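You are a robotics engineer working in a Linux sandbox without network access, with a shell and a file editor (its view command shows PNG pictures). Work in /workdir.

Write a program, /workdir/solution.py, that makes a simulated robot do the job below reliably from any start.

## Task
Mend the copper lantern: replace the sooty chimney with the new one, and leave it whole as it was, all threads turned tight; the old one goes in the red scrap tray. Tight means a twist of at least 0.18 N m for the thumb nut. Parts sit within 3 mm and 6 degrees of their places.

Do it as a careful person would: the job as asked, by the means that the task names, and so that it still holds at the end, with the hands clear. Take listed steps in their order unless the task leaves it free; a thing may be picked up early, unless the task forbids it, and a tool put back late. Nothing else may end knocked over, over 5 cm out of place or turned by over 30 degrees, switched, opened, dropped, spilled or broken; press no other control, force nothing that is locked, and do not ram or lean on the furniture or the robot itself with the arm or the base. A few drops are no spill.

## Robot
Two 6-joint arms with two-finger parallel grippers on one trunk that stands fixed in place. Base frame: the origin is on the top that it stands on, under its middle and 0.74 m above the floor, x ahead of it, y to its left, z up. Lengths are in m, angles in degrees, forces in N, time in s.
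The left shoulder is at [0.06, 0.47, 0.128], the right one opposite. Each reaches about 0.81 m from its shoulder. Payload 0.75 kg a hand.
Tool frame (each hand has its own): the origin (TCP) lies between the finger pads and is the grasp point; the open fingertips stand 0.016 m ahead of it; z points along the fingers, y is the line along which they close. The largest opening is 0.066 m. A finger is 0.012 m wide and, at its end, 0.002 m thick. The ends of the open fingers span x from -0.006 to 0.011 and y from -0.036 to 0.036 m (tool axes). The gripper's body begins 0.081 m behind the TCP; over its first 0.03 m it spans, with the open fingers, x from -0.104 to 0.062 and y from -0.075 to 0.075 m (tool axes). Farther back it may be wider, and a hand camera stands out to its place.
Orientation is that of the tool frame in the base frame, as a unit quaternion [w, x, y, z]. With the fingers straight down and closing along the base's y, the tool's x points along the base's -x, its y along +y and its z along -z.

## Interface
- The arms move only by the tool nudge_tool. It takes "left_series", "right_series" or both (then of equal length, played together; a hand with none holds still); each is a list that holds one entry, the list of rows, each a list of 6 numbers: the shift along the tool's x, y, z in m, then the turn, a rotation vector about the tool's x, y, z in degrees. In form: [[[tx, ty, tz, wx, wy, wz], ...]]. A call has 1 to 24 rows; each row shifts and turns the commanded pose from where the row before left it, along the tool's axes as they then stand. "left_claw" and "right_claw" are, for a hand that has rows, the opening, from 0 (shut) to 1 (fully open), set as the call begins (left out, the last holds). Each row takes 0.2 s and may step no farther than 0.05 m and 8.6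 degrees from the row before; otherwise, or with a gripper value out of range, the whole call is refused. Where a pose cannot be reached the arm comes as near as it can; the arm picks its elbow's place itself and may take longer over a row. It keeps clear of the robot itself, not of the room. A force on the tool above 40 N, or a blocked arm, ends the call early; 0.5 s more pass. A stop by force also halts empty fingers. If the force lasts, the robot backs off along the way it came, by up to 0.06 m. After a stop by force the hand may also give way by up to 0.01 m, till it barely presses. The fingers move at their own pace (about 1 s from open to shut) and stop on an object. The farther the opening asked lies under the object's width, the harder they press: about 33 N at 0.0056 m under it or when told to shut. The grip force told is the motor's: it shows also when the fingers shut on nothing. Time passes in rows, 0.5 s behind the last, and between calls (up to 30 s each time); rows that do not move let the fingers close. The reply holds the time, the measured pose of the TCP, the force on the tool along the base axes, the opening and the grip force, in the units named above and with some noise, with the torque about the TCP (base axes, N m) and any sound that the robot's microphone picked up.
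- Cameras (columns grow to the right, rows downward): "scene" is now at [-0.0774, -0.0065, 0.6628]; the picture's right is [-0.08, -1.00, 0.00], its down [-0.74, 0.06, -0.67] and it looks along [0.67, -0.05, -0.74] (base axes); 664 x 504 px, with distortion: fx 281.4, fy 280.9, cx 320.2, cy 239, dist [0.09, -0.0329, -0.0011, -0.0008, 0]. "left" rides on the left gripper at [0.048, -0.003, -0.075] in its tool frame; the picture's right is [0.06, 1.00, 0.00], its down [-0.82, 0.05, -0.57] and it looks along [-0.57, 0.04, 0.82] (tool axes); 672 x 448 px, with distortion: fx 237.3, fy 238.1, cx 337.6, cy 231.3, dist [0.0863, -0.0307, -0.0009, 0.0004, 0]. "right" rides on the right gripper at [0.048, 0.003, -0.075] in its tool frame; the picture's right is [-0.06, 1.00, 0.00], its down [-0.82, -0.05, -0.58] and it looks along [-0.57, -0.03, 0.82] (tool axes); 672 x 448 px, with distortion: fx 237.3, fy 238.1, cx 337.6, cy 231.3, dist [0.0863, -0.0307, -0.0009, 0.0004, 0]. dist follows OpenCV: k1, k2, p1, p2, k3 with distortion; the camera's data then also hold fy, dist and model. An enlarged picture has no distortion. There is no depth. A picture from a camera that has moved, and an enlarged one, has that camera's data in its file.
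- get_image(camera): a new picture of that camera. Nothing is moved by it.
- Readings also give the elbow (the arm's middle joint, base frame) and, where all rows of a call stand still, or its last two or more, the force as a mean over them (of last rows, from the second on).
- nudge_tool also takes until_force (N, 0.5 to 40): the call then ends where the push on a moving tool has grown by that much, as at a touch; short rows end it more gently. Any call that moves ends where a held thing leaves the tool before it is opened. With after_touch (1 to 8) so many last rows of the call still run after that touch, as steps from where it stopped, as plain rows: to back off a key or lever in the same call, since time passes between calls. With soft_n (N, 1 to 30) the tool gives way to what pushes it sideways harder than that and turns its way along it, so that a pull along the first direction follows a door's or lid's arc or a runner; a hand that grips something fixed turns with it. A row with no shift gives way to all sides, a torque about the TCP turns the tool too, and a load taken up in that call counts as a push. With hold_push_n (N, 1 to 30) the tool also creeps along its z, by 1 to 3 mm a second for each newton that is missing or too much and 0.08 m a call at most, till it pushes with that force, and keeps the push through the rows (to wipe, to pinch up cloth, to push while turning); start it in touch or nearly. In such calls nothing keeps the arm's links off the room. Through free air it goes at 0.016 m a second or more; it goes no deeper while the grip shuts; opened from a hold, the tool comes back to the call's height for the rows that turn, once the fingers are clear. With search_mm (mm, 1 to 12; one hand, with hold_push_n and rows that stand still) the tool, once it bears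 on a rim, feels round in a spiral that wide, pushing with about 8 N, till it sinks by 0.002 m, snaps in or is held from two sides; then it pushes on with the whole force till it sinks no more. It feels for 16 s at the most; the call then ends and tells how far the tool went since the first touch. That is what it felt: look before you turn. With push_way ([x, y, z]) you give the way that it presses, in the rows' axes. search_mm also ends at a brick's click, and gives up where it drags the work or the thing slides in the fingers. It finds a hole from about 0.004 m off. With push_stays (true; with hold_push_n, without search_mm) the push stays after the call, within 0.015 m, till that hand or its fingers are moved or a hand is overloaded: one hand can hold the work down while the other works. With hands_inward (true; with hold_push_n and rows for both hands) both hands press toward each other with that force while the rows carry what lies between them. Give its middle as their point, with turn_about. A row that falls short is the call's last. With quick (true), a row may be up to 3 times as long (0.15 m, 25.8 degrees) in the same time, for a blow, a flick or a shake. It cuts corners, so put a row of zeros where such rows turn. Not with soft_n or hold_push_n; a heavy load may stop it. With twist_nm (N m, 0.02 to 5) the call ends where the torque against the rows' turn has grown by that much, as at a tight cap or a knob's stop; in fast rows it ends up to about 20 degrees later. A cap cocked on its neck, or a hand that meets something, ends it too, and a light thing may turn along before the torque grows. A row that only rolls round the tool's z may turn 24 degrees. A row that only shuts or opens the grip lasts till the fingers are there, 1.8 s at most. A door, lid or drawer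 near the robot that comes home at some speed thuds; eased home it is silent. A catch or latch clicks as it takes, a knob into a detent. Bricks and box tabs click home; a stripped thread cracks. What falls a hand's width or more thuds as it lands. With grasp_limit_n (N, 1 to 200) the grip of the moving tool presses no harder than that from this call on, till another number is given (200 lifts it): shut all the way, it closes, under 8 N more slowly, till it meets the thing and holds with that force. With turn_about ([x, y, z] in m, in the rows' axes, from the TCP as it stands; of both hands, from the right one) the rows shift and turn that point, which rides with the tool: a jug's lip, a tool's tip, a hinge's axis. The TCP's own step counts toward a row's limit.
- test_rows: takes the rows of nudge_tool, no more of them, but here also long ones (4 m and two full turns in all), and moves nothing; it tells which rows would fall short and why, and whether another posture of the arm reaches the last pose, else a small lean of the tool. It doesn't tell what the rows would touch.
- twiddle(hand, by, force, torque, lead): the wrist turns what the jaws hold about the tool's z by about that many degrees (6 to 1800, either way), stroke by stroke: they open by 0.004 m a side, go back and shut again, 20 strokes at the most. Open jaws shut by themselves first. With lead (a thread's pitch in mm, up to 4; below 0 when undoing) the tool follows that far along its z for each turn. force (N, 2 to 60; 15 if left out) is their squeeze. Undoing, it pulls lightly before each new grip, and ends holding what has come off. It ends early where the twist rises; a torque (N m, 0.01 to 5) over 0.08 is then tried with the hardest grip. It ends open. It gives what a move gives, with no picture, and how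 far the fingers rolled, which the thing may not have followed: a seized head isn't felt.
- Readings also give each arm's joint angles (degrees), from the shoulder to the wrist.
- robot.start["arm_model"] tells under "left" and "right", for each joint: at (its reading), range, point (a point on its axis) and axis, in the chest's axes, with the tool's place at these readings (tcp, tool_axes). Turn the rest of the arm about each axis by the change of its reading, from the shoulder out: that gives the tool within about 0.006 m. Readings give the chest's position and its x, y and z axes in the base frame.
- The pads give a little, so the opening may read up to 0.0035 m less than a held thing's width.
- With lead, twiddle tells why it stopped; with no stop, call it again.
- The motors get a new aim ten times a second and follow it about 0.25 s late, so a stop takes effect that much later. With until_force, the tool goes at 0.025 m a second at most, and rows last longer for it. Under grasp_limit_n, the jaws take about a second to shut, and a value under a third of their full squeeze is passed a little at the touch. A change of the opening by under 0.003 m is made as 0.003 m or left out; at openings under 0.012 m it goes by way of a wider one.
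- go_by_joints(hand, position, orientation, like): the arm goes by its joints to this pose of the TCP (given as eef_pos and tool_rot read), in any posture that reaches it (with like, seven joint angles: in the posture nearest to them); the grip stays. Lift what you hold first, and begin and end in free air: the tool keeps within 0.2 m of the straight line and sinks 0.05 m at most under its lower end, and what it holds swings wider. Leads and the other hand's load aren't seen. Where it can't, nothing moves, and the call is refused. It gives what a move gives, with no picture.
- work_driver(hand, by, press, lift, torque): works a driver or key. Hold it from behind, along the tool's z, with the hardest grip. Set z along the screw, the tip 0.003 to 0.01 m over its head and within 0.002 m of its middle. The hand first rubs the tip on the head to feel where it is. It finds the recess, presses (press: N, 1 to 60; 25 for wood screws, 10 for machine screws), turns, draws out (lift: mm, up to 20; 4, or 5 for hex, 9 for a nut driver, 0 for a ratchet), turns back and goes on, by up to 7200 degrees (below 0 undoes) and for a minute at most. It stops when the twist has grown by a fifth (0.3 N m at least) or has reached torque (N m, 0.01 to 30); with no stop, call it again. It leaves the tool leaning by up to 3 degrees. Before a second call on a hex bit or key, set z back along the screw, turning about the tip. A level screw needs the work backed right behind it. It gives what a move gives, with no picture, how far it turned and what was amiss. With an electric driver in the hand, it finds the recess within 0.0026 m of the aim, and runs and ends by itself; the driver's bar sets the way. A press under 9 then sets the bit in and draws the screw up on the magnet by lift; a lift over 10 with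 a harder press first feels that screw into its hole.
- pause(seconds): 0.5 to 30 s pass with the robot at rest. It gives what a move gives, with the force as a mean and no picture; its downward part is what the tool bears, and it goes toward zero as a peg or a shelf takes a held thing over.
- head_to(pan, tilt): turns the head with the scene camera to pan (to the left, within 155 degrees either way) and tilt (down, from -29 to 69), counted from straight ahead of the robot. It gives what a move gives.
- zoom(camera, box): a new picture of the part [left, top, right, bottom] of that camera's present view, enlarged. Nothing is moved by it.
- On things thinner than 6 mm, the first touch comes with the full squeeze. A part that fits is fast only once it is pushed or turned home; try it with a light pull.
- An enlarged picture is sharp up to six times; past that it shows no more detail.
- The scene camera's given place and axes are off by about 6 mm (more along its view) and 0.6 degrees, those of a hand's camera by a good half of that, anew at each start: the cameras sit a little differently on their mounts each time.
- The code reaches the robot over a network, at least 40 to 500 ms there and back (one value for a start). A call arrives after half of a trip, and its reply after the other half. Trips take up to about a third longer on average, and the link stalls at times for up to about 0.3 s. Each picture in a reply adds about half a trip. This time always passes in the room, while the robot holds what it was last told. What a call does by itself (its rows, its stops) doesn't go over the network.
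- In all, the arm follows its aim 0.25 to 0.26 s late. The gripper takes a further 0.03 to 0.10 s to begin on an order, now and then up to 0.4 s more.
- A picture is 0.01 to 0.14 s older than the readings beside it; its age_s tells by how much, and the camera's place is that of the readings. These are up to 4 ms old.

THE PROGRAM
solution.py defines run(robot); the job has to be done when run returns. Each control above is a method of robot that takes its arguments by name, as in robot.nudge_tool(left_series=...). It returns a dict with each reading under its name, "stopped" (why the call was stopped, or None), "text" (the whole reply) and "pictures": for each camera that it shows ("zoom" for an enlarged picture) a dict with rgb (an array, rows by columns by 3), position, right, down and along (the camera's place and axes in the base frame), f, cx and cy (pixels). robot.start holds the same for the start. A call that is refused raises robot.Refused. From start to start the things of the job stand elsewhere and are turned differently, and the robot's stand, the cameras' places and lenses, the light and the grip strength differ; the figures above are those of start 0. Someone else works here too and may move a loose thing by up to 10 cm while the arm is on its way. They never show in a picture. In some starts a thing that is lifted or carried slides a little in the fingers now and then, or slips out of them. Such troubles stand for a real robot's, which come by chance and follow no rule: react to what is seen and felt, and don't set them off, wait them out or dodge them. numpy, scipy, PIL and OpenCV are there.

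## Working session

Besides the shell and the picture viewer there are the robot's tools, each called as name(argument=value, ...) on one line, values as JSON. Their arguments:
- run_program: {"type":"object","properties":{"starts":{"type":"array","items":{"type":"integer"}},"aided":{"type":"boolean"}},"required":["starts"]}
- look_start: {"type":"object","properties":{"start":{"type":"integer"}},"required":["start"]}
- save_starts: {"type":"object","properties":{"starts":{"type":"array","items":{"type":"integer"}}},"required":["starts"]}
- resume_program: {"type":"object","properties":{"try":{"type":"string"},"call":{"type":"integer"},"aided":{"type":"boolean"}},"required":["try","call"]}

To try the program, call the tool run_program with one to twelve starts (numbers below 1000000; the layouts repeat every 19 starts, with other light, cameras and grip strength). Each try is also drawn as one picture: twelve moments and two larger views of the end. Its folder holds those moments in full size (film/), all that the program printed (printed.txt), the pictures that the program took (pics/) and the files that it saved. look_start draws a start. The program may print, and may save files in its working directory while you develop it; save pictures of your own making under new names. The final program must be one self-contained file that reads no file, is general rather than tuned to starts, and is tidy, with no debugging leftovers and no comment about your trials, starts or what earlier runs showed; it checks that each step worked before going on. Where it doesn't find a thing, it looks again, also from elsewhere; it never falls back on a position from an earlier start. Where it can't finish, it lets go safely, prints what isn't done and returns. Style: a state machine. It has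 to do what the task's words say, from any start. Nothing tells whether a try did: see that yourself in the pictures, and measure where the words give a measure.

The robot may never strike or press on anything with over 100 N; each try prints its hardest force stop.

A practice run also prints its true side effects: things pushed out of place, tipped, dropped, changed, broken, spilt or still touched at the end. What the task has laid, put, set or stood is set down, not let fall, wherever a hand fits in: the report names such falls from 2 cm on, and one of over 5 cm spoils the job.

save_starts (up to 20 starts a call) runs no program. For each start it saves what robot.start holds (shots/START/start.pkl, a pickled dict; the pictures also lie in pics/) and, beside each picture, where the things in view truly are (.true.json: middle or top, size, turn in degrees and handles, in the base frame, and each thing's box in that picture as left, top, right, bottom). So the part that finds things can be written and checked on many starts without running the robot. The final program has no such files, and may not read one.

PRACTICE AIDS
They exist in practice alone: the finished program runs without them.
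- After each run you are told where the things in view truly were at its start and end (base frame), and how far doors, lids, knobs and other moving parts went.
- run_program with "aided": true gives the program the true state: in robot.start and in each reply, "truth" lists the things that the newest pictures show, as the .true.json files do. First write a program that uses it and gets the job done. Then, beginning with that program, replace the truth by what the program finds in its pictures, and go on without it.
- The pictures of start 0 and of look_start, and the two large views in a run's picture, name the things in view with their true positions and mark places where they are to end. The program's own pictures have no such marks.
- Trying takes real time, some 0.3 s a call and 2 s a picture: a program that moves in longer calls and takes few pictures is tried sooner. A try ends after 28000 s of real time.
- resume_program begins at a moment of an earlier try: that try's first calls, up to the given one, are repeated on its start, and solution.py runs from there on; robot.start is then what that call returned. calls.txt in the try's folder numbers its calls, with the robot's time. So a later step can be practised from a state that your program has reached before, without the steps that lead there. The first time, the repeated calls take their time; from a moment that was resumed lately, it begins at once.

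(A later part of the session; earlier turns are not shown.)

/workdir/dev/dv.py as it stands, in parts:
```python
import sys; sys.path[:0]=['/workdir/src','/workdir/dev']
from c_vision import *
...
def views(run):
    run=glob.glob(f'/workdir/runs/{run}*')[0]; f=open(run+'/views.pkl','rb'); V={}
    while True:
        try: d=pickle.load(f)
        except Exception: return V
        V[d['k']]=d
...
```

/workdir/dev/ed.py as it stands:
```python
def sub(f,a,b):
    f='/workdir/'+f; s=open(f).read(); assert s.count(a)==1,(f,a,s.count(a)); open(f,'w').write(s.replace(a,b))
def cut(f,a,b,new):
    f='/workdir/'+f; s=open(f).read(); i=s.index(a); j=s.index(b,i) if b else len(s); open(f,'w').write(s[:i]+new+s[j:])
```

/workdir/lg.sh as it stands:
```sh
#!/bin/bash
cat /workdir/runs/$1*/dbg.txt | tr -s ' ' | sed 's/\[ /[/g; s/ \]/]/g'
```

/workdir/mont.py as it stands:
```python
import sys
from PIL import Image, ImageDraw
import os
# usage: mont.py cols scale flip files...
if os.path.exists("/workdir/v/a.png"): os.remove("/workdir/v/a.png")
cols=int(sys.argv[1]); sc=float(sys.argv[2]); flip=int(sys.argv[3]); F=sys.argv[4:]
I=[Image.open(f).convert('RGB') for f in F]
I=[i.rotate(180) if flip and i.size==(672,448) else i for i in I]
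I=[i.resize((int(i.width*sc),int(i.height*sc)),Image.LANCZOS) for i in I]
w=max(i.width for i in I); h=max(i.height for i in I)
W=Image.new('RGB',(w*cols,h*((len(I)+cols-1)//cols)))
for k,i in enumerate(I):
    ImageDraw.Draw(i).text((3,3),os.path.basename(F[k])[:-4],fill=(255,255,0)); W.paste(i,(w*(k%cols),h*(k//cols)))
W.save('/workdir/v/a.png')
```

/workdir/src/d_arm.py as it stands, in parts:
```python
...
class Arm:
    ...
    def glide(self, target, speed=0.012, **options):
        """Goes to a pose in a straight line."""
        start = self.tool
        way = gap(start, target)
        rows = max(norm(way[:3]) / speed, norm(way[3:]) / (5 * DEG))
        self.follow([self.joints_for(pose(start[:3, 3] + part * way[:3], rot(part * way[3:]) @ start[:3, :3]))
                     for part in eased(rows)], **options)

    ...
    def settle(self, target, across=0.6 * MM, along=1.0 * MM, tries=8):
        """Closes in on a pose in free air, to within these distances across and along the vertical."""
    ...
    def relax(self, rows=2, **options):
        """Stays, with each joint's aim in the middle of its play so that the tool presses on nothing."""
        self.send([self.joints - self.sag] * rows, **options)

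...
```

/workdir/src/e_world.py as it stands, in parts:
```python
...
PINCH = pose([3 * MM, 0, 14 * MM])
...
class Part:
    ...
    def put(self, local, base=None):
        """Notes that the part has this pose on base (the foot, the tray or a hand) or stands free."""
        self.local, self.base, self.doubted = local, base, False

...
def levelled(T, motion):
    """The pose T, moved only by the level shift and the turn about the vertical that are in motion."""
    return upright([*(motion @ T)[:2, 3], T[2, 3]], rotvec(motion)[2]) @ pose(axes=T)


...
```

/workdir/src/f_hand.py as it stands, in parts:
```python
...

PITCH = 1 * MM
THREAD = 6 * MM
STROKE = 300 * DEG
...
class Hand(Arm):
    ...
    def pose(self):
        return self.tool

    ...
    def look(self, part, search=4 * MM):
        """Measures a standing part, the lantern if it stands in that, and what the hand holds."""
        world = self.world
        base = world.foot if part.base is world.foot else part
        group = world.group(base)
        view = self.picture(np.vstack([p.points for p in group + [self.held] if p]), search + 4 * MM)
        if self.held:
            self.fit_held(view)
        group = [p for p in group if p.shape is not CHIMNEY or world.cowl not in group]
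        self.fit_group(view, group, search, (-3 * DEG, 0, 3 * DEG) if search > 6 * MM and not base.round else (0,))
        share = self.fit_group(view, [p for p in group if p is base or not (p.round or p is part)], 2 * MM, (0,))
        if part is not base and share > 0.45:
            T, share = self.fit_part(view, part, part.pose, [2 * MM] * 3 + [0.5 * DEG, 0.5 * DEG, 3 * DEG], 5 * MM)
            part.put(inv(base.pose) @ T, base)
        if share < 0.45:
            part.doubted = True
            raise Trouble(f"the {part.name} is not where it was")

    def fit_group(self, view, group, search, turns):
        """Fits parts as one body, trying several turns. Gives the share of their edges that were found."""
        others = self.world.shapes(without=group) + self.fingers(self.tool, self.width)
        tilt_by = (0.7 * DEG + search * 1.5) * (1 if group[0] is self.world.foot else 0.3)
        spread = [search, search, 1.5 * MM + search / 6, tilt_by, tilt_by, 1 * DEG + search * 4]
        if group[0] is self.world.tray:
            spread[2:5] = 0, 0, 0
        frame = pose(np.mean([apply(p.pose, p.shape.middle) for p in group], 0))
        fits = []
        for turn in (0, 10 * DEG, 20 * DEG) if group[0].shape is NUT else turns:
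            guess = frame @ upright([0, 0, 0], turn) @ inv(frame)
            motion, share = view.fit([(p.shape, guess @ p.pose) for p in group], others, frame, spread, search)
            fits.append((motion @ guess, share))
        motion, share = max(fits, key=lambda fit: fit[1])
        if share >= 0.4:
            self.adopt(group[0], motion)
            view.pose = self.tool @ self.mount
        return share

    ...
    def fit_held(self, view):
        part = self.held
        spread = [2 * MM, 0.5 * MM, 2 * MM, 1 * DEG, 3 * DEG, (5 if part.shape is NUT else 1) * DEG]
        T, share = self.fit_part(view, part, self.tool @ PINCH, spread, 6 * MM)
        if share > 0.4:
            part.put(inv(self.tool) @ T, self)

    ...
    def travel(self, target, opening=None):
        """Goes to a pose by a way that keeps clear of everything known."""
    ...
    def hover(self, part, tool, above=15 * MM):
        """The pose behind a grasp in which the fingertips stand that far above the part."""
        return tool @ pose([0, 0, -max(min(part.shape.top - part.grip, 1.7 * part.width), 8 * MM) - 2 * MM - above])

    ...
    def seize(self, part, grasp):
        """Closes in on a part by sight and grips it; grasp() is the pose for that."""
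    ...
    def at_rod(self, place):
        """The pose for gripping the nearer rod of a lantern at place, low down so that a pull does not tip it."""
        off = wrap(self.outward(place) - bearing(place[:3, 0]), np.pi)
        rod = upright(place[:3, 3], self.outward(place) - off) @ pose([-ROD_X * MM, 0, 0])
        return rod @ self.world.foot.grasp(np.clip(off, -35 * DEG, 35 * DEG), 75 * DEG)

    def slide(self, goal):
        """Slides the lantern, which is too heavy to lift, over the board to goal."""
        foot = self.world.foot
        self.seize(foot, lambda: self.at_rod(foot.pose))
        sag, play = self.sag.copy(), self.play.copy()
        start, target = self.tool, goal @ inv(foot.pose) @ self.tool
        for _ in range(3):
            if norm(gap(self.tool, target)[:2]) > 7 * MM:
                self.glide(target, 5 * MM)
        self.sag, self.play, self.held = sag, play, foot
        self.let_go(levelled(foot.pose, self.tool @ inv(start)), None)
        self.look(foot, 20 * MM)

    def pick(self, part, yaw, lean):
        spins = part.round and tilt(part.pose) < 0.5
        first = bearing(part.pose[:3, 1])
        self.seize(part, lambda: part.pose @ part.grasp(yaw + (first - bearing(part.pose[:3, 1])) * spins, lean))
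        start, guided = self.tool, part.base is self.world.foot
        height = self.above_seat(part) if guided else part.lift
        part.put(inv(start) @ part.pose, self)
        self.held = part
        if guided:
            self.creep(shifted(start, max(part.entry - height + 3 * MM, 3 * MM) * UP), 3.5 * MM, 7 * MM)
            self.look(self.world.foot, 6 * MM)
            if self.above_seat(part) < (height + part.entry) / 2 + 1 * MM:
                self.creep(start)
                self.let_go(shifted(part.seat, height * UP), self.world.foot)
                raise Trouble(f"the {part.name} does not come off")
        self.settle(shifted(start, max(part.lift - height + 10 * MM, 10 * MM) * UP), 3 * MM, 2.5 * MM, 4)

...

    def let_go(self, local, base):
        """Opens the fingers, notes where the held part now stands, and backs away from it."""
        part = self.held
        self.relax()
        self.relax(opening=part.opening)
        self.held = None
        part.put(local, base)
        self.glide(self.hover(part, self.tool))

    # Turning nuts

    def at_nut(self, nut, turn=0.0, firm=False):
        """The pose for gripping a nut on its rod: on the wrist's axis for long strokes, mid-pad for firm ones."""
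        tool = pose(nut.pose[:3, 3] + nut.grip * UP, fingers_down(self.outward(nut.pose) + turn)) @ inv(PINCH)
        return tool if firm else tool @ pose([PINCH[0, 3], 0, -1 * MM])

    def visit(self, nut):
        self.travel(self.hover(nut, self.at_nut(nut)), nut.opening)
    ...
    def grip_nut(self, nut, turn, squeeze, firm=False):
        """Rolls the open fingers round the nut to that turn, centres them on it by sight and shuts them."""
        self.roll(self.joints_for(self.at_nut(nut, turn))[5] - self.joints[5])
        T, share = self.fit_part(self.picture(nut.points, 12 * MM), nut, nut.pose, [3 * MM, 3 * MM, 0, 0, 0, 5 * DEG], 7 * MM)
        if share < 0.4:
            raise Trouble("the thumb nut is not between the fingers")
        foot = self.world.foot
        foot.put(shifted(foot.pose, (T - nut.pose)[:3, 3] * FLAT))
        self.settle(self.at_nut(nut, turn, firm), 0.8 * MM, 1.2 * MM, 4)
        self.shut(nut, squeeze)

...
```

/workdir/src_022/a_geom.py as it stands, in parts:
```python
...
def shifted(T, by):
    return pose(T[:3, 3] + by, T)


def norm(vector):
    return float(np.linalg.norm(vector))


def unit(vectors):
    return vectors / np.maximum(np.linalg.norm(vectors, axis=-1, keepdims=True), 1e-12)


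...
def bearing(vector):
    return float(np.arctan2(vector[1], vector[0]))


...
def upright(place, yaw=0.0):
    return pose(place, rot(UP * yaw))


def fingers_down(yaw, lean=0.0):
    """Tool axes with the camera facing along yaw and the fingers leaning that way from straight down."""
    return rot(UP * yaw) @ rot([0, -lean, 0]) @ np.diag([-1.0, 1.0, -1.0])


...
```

resume_program(try="022_start4", call=14, aided=true)

```text
start 4: the program ran to its end; ended at 113 s after 48 calls; force stops 0; side effects: none; picture: runs/026_start4/film.png
truly, at the start (base frame, m): new chimney middle [0.4, 0.071, 0.046], turned 49.0 degrees; ribbed amber globe middle [0.325, 0.0, 0.093], turned 45.0 degrees; copper cowl middle [0.325, 0.0, 0.152], turned 45.0 degrees; brass yoke middle [0.325, 0.0, 0.189], turned 45.0 degrees; thumb nut middle [0.29, -0.035, 0.184], turned 45.0 degrees; thumb nut middle [0.361, 0.035, 0.184], turned 45.0 degrees; sooty chimney middle [0.325, 0.0, 0.084], turned 45.0 degrees; scrap top [0.552, 0.085, 0.014], turned 45.0 degrees; lantern foot middle [0.325, 0.0, 0.1], turned 45.0 degrees; grey work board middle [0.354, -0.028, 0.005], turned 45.0 degrees; red scrap tray middle [0.552, 0.085, 0.023], turned 45.0 degrees
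truly, at the end (base frame, m): new chimney middle [0.4, 0.071, 0.046], turned 49.0 degrees; ribbed amber globe middle [0.301, -0.014, 0.093], turned -27.0 degrees; copper cowl middle [0.301, -0.014, 0.152], turned -27.0 degrees; brass yoke middle [0.301, -0.014, 0.189], turned -27.0 degrees; thumb nut middle [0.256, 0.009, 0.184], turned -21.0 degrees; thumb nut middle [0.346, -0.037, 0.184], turned -27.0 degrees; sooty chimney middle [0.301, -0.014, 0.084], turned -26.0 degrees; scrap top [0.552, 0.085, 0.014], turned 45.0 degrees; lantern foot middle [0.301, -0.014, 0.1], turned -27.0 degrees; grey work board middle [0.354, -0.028, 0.005], turned 45.0 degrees; lantern leaflet middle [0.292, 0.581, 0.133], turned 113.0 degrees; red scrap tray middle [0.552, 0.085, 0.023], turned 45.0 degrees
resumed 025_start4/14 0.14
```

```bash
cd /workdir; ./lg.sh 026 | grep -v "fit \|travel [0-9]" | cut -c1-170 | tail -62
```

```text
SLIDE [326. 6. 10.] to [266. -84. 10.]
 #15 23.6 r travel/sweep 7 [225.8 -171.7 260.6] lag [-0.2 1.4 -0.3 -0.2 0.3 0.1] F [3.2 4.9 2.8] Tz -0.04 w 30.0
 #16 27.5 r travel/sweep 16 [253.5 -99.1 119.] lag [-0.4 0.6 -0. -0.2 0.1 0.1] F [1.2 1.1 3.2] Tz -0.01 w 30.0
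 #17 28.9 r travel/sweep 4 [275.6 -57. 78.1] lag [0.1 0.5 0.9 0.1 0. -0.6] F [-2.5 -3.9 2.8] Tz 0.02 w 30.0
 true [325 0 100]
 look lantern [311.3 11. 10.] 46.5 rise -6.4 skew [0.8 1.6 0.]
 #19 31.2 r glide/glide 4 [268.2 -40.8 77.1] lag [-0.2 1.7 0.8 0.6 -0.1 -0.6] F [0.1 -1.5 -4.1] Tz 0.05 w 30.0
 true [325 0 100]
 look lantern [312.1 10.6 10.] 46.8 rise -6.0 skew [1.1 1.2 0.]
 #21 33.1 r glide/glide 4 [273.7 -30.4 74.3] lag [0.3 0.5 0.8 0.1 -0. -0.3] F [-2.5 -3.7 1.8] Tz 0.01 w 30.0
 #22 34.2 r seize/settle 2 [275.6 -30.8 74.3] lag [0.1 0.5 0.8 -0.6 0.3 0.4] F [-1.1 -3. 1.4] Tz 0.04 w 30.0
 #23 35.2 r seize/settle 2 [277.9 -30. 74.4] lag [-0.4 0.5 0.8 0.1 0.2 0.1] F [-2.8 -3.5 3.4] Tz 0.0 w 30.0
 #24 36.3 r seize/settle 2 [277.2 -28.9 73.9] lag [-0.4 0.7 0.7 0.3 0. 0.] F [0.3 -4.4 2.6] Tz 0.04 w 30.0
 #25 37.4 r seize/settle 2 [276.4 -28.4 75.8] lag [-0.3 1.5 0.1 0.2 0.4 -0.1] F [1. 3.2 -4.1] Tz -0.06 w 30.0
 #26 38.9 r shut/relax 4 [273.6 -26.6 77.5] lag [0.1 1. 0.4 -0.3 -0.1 0.1] F [-1.9 -1.6 -0.8] Tz 0.06 w 3.7
 #27 42.2 r glide/glide 13 [251.6 -69.7 77.7] lag [-0.5 2. -0.6 0. 0.5 0.2] F [8.4 12.9 -9.6] Tz 0.11 w 3.6
MID [([0.302, -0.042, 0.189], 47.0, 0, [0.172, 0.207]), ([0.302, -0.042, 0.1], 47.0, 0, [0.01, 0.189])]
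 #29 45.9 r glide/glide 14 [225.2 -118.4 78.2] lag [-0.5 1.6 -0.5 -0.1 0.9 0.9] F [6.4 11.4 -10.3] Tz 0.08 w 3.7
 #30 47.0 r let_go/relax 2 [225.3 -118.6 78.2] lag [-0.1 1. 0.4 0.3 0.2 -0.1] F [0.5 1.2 0.1] Tz 0.05 w 3.6
 #31 48.2 r let_go/relax 2 [225.7 -119. 79.] lag [-0.1 1. 0.5 0.4 0. -0.2] F [1.2 -0.4 -0.9] Tz 0.06 w 29.6
 #32 49.9 r glide/glide 5 [214. -139.4 90.3] lag [-0.7 0.8 -0.1 -0.3 0.7 0.1] F [2.2 3.5 -3.3] Tz 0.01 w 29.6
 true [277 -94 99]
 look lantern [264.2 -79.4 10.] 45.3 rise -3.5 skew [-2.5 0.5 0.]
 #34 59.0 r travel/sweep 6 [256.7 -182.9 172.2] lag [0.2 0.9 1. 0. -0.1 -0.4] F [-0.2 -0.5 -4.6] Tz 0.05 w 29.6
 #35 62.7 r travel/sweep 15 [241.5 -123.1 282.2] lag [-0.3 0.1 1.1 -0.2 -0.1 0.4] F [-3.1 -5.4 -5.1] Tz -0.06 w 29.6
 #36 64.2 r travel/sweep 4 [264.8 -80.4 242.3] lag [-0.4 0.3 1.2 -0.2 0.1 0.5] F [-3.5 -7.1 -4.] Tz -0.02 w 29.6
 true [277 -94 99]
 look lantern [275.7 -89.4 10.] 42.1 rise 1.8 skew [-0.5 2.8 0.1]
 true [277 -94 99]
 look lantern [275.5 -89.4 10.] 42.3 rise 1.3 skew [-0.5 2.8 0.1]
===== put_back 64.2 cpu 12
KEEP 38
SLIDE [276. -89. 10.] to [326. 6. 10.]
 #39 73.5 r travel/sweep 4 [202.8 -68. 256.8] lag [-0.4 1.7 0.1 -0. 0.1 -0.2] F [3.7 8.6 3.7] Tz 0.06 w 29.6
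 #40 77.9 r travel/sweep 18 [162.6 -136.3 125.6] lag [-0.7 1. -0.3 -0.3 0.4 0.2] F [1.3 3.9 -2.7] Tz 0.08 w 29.6
 #41 79.6 r travel/sweep 5 [221.7 -148.9 79.] lag [0.6 0.4 0.2 0.6 0.2 -0.5] F [-0.7 0.5 2.8] Tz -0.02 w 29.6
 true [277 -94 99]
 look lantern [262. -81.7 10.] 46.4 rise -4.5 skew [-2.1 1.6 0.]
 #43 81.8 r glide/glide 4 [219.9 -134.7 77.8] lag [0.2 0.1 0.8 0.3 0.3 -0.5] F [-2.5 -2.7 3.2] Tz -0.04 w 29.6
 #44 82.9 r seize/settle 2 [220.3 -134.3 77.5] lag [-0.3 0.3 0.8 0.2 0. -0.4] F [-1.6 -3.4 3.6] Tz 0.0 w 29.6
 true [277 -94 99]
 look lantern [262.1 -81. 10.] 46.5 rise -4.4 skew [-2.7 1.5 0.]
 #46 84.8 r glide/glide 4 [225.4 -122.3 74.] lag [-0.1 0.2 0.8 -0.1 0.4 -0.6] F [-1.8 -3.7 1.8] Tz 0.01 w 29.6
 #47 85.9 r seize/settle 2 [225.9 -120.7 73.8] lag [-0.3 0.3 0.8 0.1 0.2 -0.6] F [-1.7 -3.4 3.2] Tz -0.06 w 29.6
 #48 87.4 r shut/relax 4 [224.1 -119.6 74.] lag [0.1 0.8 0.4 -0.1 0.1 0.] F [-1.1 -1.3 1.1] Tz 0.06 w 3.5
 #49 90.7 r glide/glide 13 [239.1 -74.7 71.] lag [1.4 -0.1 2. -1.3 0. 0.2] F [-13. -15.8 6.4] Tz -0.14 w 1.2
MID [([0.293, -0.067, 0.189], 31.0, 0, [0.172, 0.207]), ([0.293, -0.067, 0.1], 31.0, 0, [0.01, 0.189])]
 #51 94.6 r glide/glide 15 [275.6 -28.7 69.2] lag [2.1 0.2 2.1 -1.2 0.2 0.4] F [-13.9 -13.6 5.5] Tz -0.08 w 0.0
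 #52 96.3 r glide/glide 5 [276.4 -27.3 69.1] lag [2.8 1.4 2.1 -1.2 1. -0.1] F [-12.5 -8.1 -5.7] Tz -0.11 w 0.0
 #53 98.0 r glide/glide 5 [278.1 -27.6 70.1] lag [3.4 1.5 2. -1.4 1.3 0.4] F [-12.5 -5.9 -5.6] Tz -0.09 w 0.0
 #54 99.1 r let_go/relax 2 [278.2 -27.6 69.3] lag [-0.3 0.9 0.4 -0.2 0.3 -0.3] F [4.4 5.8 0.1] Tz 0.26 w 0.0
 #55 100.2 r let_go/relax 2 [264.7 -21.1 69.] lag [1.3 0.8 0.5 -0.8 0.2 -0.2] F [-3.3 2.3 0.2] Tz 0.02 w 29.3
 #56 101.8 r glide/glide 5 [254.6 -43.4 76.2] lag [-0.5 1.4 -0. -0.2 0.3 -0.] F [3. 4.8 -4.1] Tz 0.03 w 30.2
 true [330 -40 100]
 look lantern [327.5 6.8 10.] 48.9 rise -5.2 skew [-1.7 -1.7 -0.1]
 #58 106.4 r travel/sweep 5 [192.5 -37.5 116.4] lag [-0.6 1.2 0.2 -0.1 0.1 0.3] F [2.1 3.5 -4.2] Tz 0.03 w 30.0
 #59 110.5 r travel/sweep 17 [223. -47.1 280.9] lag [0.4 -0.3 2.4 -0.1 -0.8 -0.5] F [-3.7 -8.9 -5.7] Tz 0.11 w 30.0
 #60 112.3 r travel/sweep 5 [291.3 -59.6 246.2] lag [0.1 0.2 0.4 -0.1 -0.1 0.1] F [-0.1 0.9 3.] Tz -0.07 w 30.0
 true [301 -14 100]
 look lantern [318.1 -10.4 10.] 45.7 rise 0.8 skew [-0.7 -1.9 -0.1]
 true [301 -14 100]
 look lantern [319.8 -11.4 10.] 47.4 rise 0.3 skew [-1. -2.4 -0.1]
```

```bash
cd /workdir; ./lg.sh 026 | grep "fit " | tail -8; ls runs/026_start4/pics | grep png | tr '\n' ' '; python mont.py 3 0.85 1 $(ls runs/026_start4/pics/*zoom*.png | sed -n '2,4p;8,10p')
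```

```text
 fit 6 418 0.75 [0.8 -0. -0.2 0.7 0.2 -0.2]
 fit 6 260 0.72 [-0.6 0. 0.5 -0.1 -0.1 0.3]
 fit 7 322 0.7 [13.8 -1.1 -4. -0.9 2.9 1.1]
 fit 7 190 0.69 [0.8 0.4 -0.2 -0. 0.4 0.3]
 fit 8 498 0.58 [-9.1 -18.5 -6.6 -1.4 0.5 0.1]
 fit 8 237 0.68 [-0.5 -0.6 -0.4 0.4 -0.4 -0.4]
 fit 9 627 0.53 [0.1 0. -0.1 0.1 0.2 0.7]
 fit 9 302 0.61 [0.5 -0.4 0.6 0.1 0.4 1.]
019_zoom.png 025_zoom.png 027_zoom.png 037_zoom.png 043_zoom.png 049_zoom.png 050_zoom.png 056_zoom.png 059_zoom.png 066_zoom.png 075_zoom.png 080_zoom.png 081_zoom.png 
```

View /workdir/v/a.png

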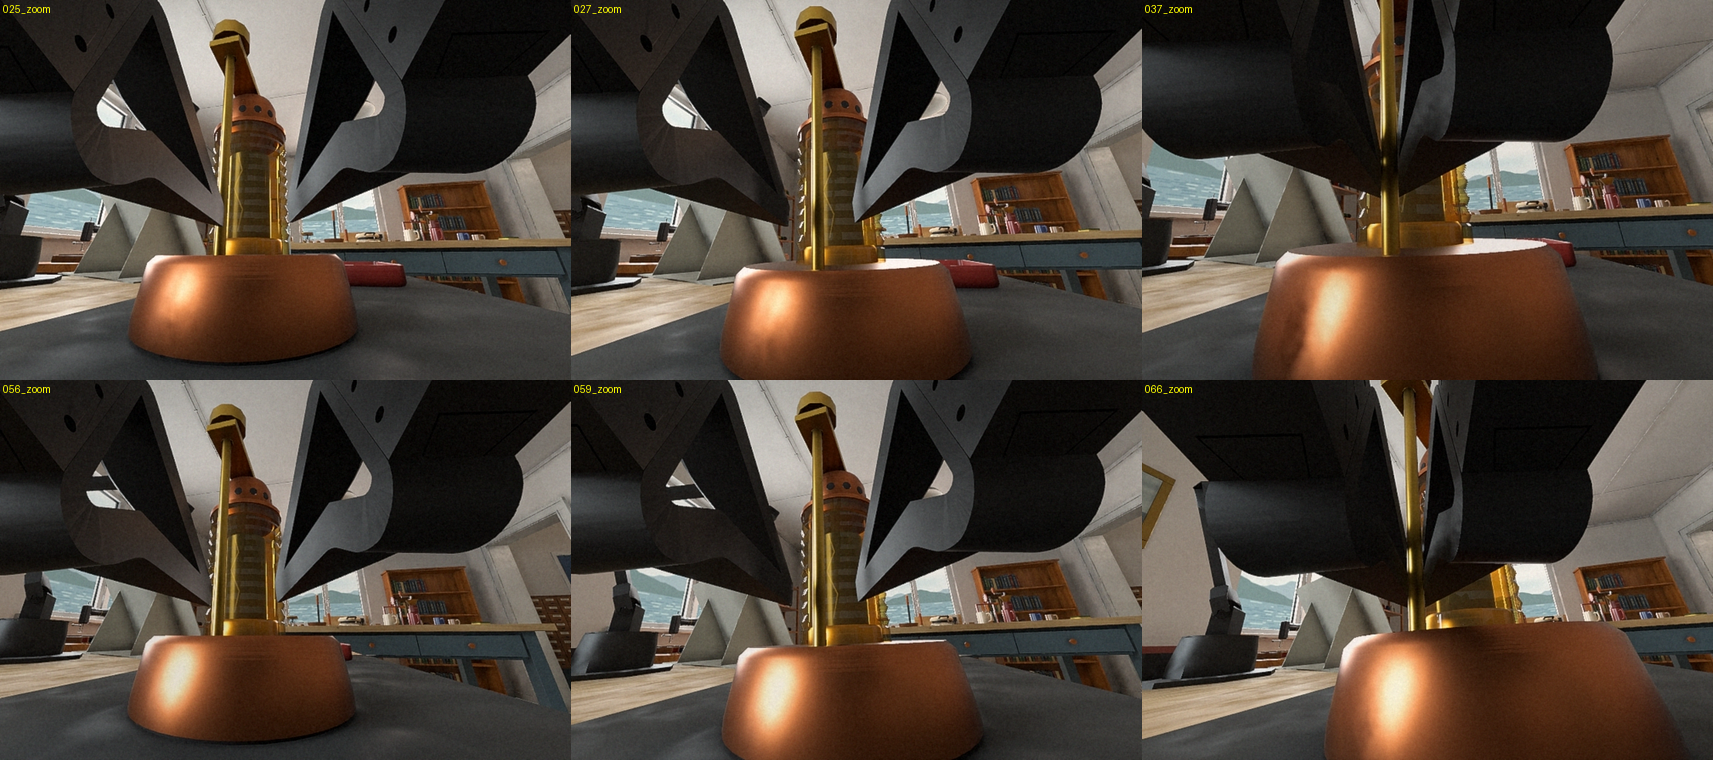

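```bash
cd /workdir; python - <<'E'
import sys; sys.path[:0]=['/workdir/dev']
from ed import *
f='src/f_hand.py'
cut(f,'    def slide(self','    def pick(','''    def pull(self, goal):
        """Draws the lantern, which is too heavy to lift, over the board to goal."""
        foot = self.world.foot
        step = inv(foot.pose) @ goal
        self.seize(foot, lambda: self.at_rod(foot.pose))
        self.slide(step)
        self.release(foot)

    def push(self, goal):
        """Pushes the lantern over the board to goal, with both open fingertips against its foot."""
        foot = self.world.foot
        step = inv(foot.pose) @ goal
        touch = upright([0, 0, 0], bearing(step[:3, 3])) @ pose([-58 * MM, 0, 26 * MM], fingers_down(0, 58 * DEG)) @ inv(PINCH)
        back = -unit(step[:3, 3])
        self.travel(foot.pose @ shifted(touch, 30 * MM * back + 15 * MM * UP), WIDEST)
        self.look(foot, 25 * MM)
        self.settle(foot.pose @ shifted(touch, 6 * MM * back), 2 * MM, 2 * MM, 4)
        self.glide(foot.pose @ touch)
        self.slide(step)
        self.glide(shifted(self.tool, 30 * MM * foot.pose[:3, :3] @ back + 15 * MM * UP))

    def slide(self, step):
        """Takes the lantern along by step, a motion in its own frame. What the load does to the joints is not kept."""
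        foot = self.world.foot
        sag, play = self.sag.copy(), self.play.copy()
        start, target = self.tool, foot.pose @ step @ inv(foot.pose) @ self.tool
        for _ in range(3):
            if norm(gap(self.tool, target)[:2]) > 7 * MM:
                self.glide(target, 5 * MM)
        self.sag, self.play = sag, play
        foot.put(levelled(foot.pose, self.tool @ inv(start)))
        self.relax()

''')
cut(f,'    def let_go','    # Turning nuts','''    def let_go(self, local, base):
        """Notes where the held part now stands and releases it."""
        part, self.held = self.held, None
        part.put(local, base)
        self.relax()
        self.release(part)

    def release(self, part):
        self.relax(opening=part.opening)
        self.glide(self.hover(part, self.tool))

''')
s=open('/workdir/'+f).read()
s=s.replace("share > 0.45","share > SEEN").replace("share < 0.45","share < SEEN").replace("share >= 0.4:","share > SEEN:").replace("share > 0.4:","share > SEEN:").replace("share < 0.4:","share < SEEN:")
s=s.replace("PITCH = 1 * MM\n","SEEN = 0.6\nPITCH = 1 * MM\n")
open('/workdir/'+f,'w').write(s)
E
for r in 022_start13 022_start6 026; do python - <<E
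import sys; sys.path[:0]=['/workdir/dev']
from dv import *
D={}
for k,d in views('$r').items():
    for F in d['fits']: D.setdefault('+'.join(n[:2] for n,_ in F['things']),[]).append(F['share'])
print('$r',{k:(round(min(v),2),round(float(np.median(v)),2)) for k,v in D.items()})
E
done
```

```text
022_start13 {'FI+FI': (0.99, 0.99), 'FO+GL+CO+YO+NU+NU': (0.83, 0.89), 'TR': (0.64, 0.7), 'CH': (0.59, 0.89), 'FO+YO': (0.85, 0.89), 'NU': (0.65, 0.92), 'FO+GL+CO+YO+NU': (0.87, 0.88), 'FO+GL+CO+YO': (0.86, 0.87), 'FO': (0.81, 0.84), 'YO': (0.87, 0.92), 'FO+GL+CO': (0.83, 0.83), 'CO': (0.85, 0.89), 'FO+CH+GL': (0.81, 0.82), 'GL': (0.87, 0.89), 'FO+CH': (0.82, 0.85), 'TR+CH': (0.65, 0.65)}
022_start6 {'FI+FI': (1.0, 1.0), 'FO+GL+CO+YO+NU+NU': (0.8, 0.89), 'TR': (0.59, 0.69), 'CH': (0.63, 0.89), 'FO+YO': (0.88, 0.91), 'NU': (0.8, 0.93), 'FO+GL+CO+YO+NU': (0.88, 0.9), 'FO+GL+CO+YO': (0.89, 0.9), 'FO': (0.85, 0.88), 'YO': (0.9, 0.93), 'FO+GL+CO': (0.82, 0.88), 'CO': (0.87, 0.92), 'FO+CH+GL': (0.81, 0.84), 'GL': (0.85, 0.89), 'FO+CH': (0.84, 0.85)}
026 {'FO+GL+CO+YO+NU+NU': (0.53, 0.7), 'FO+YO': (0.61, 0.71)}
```

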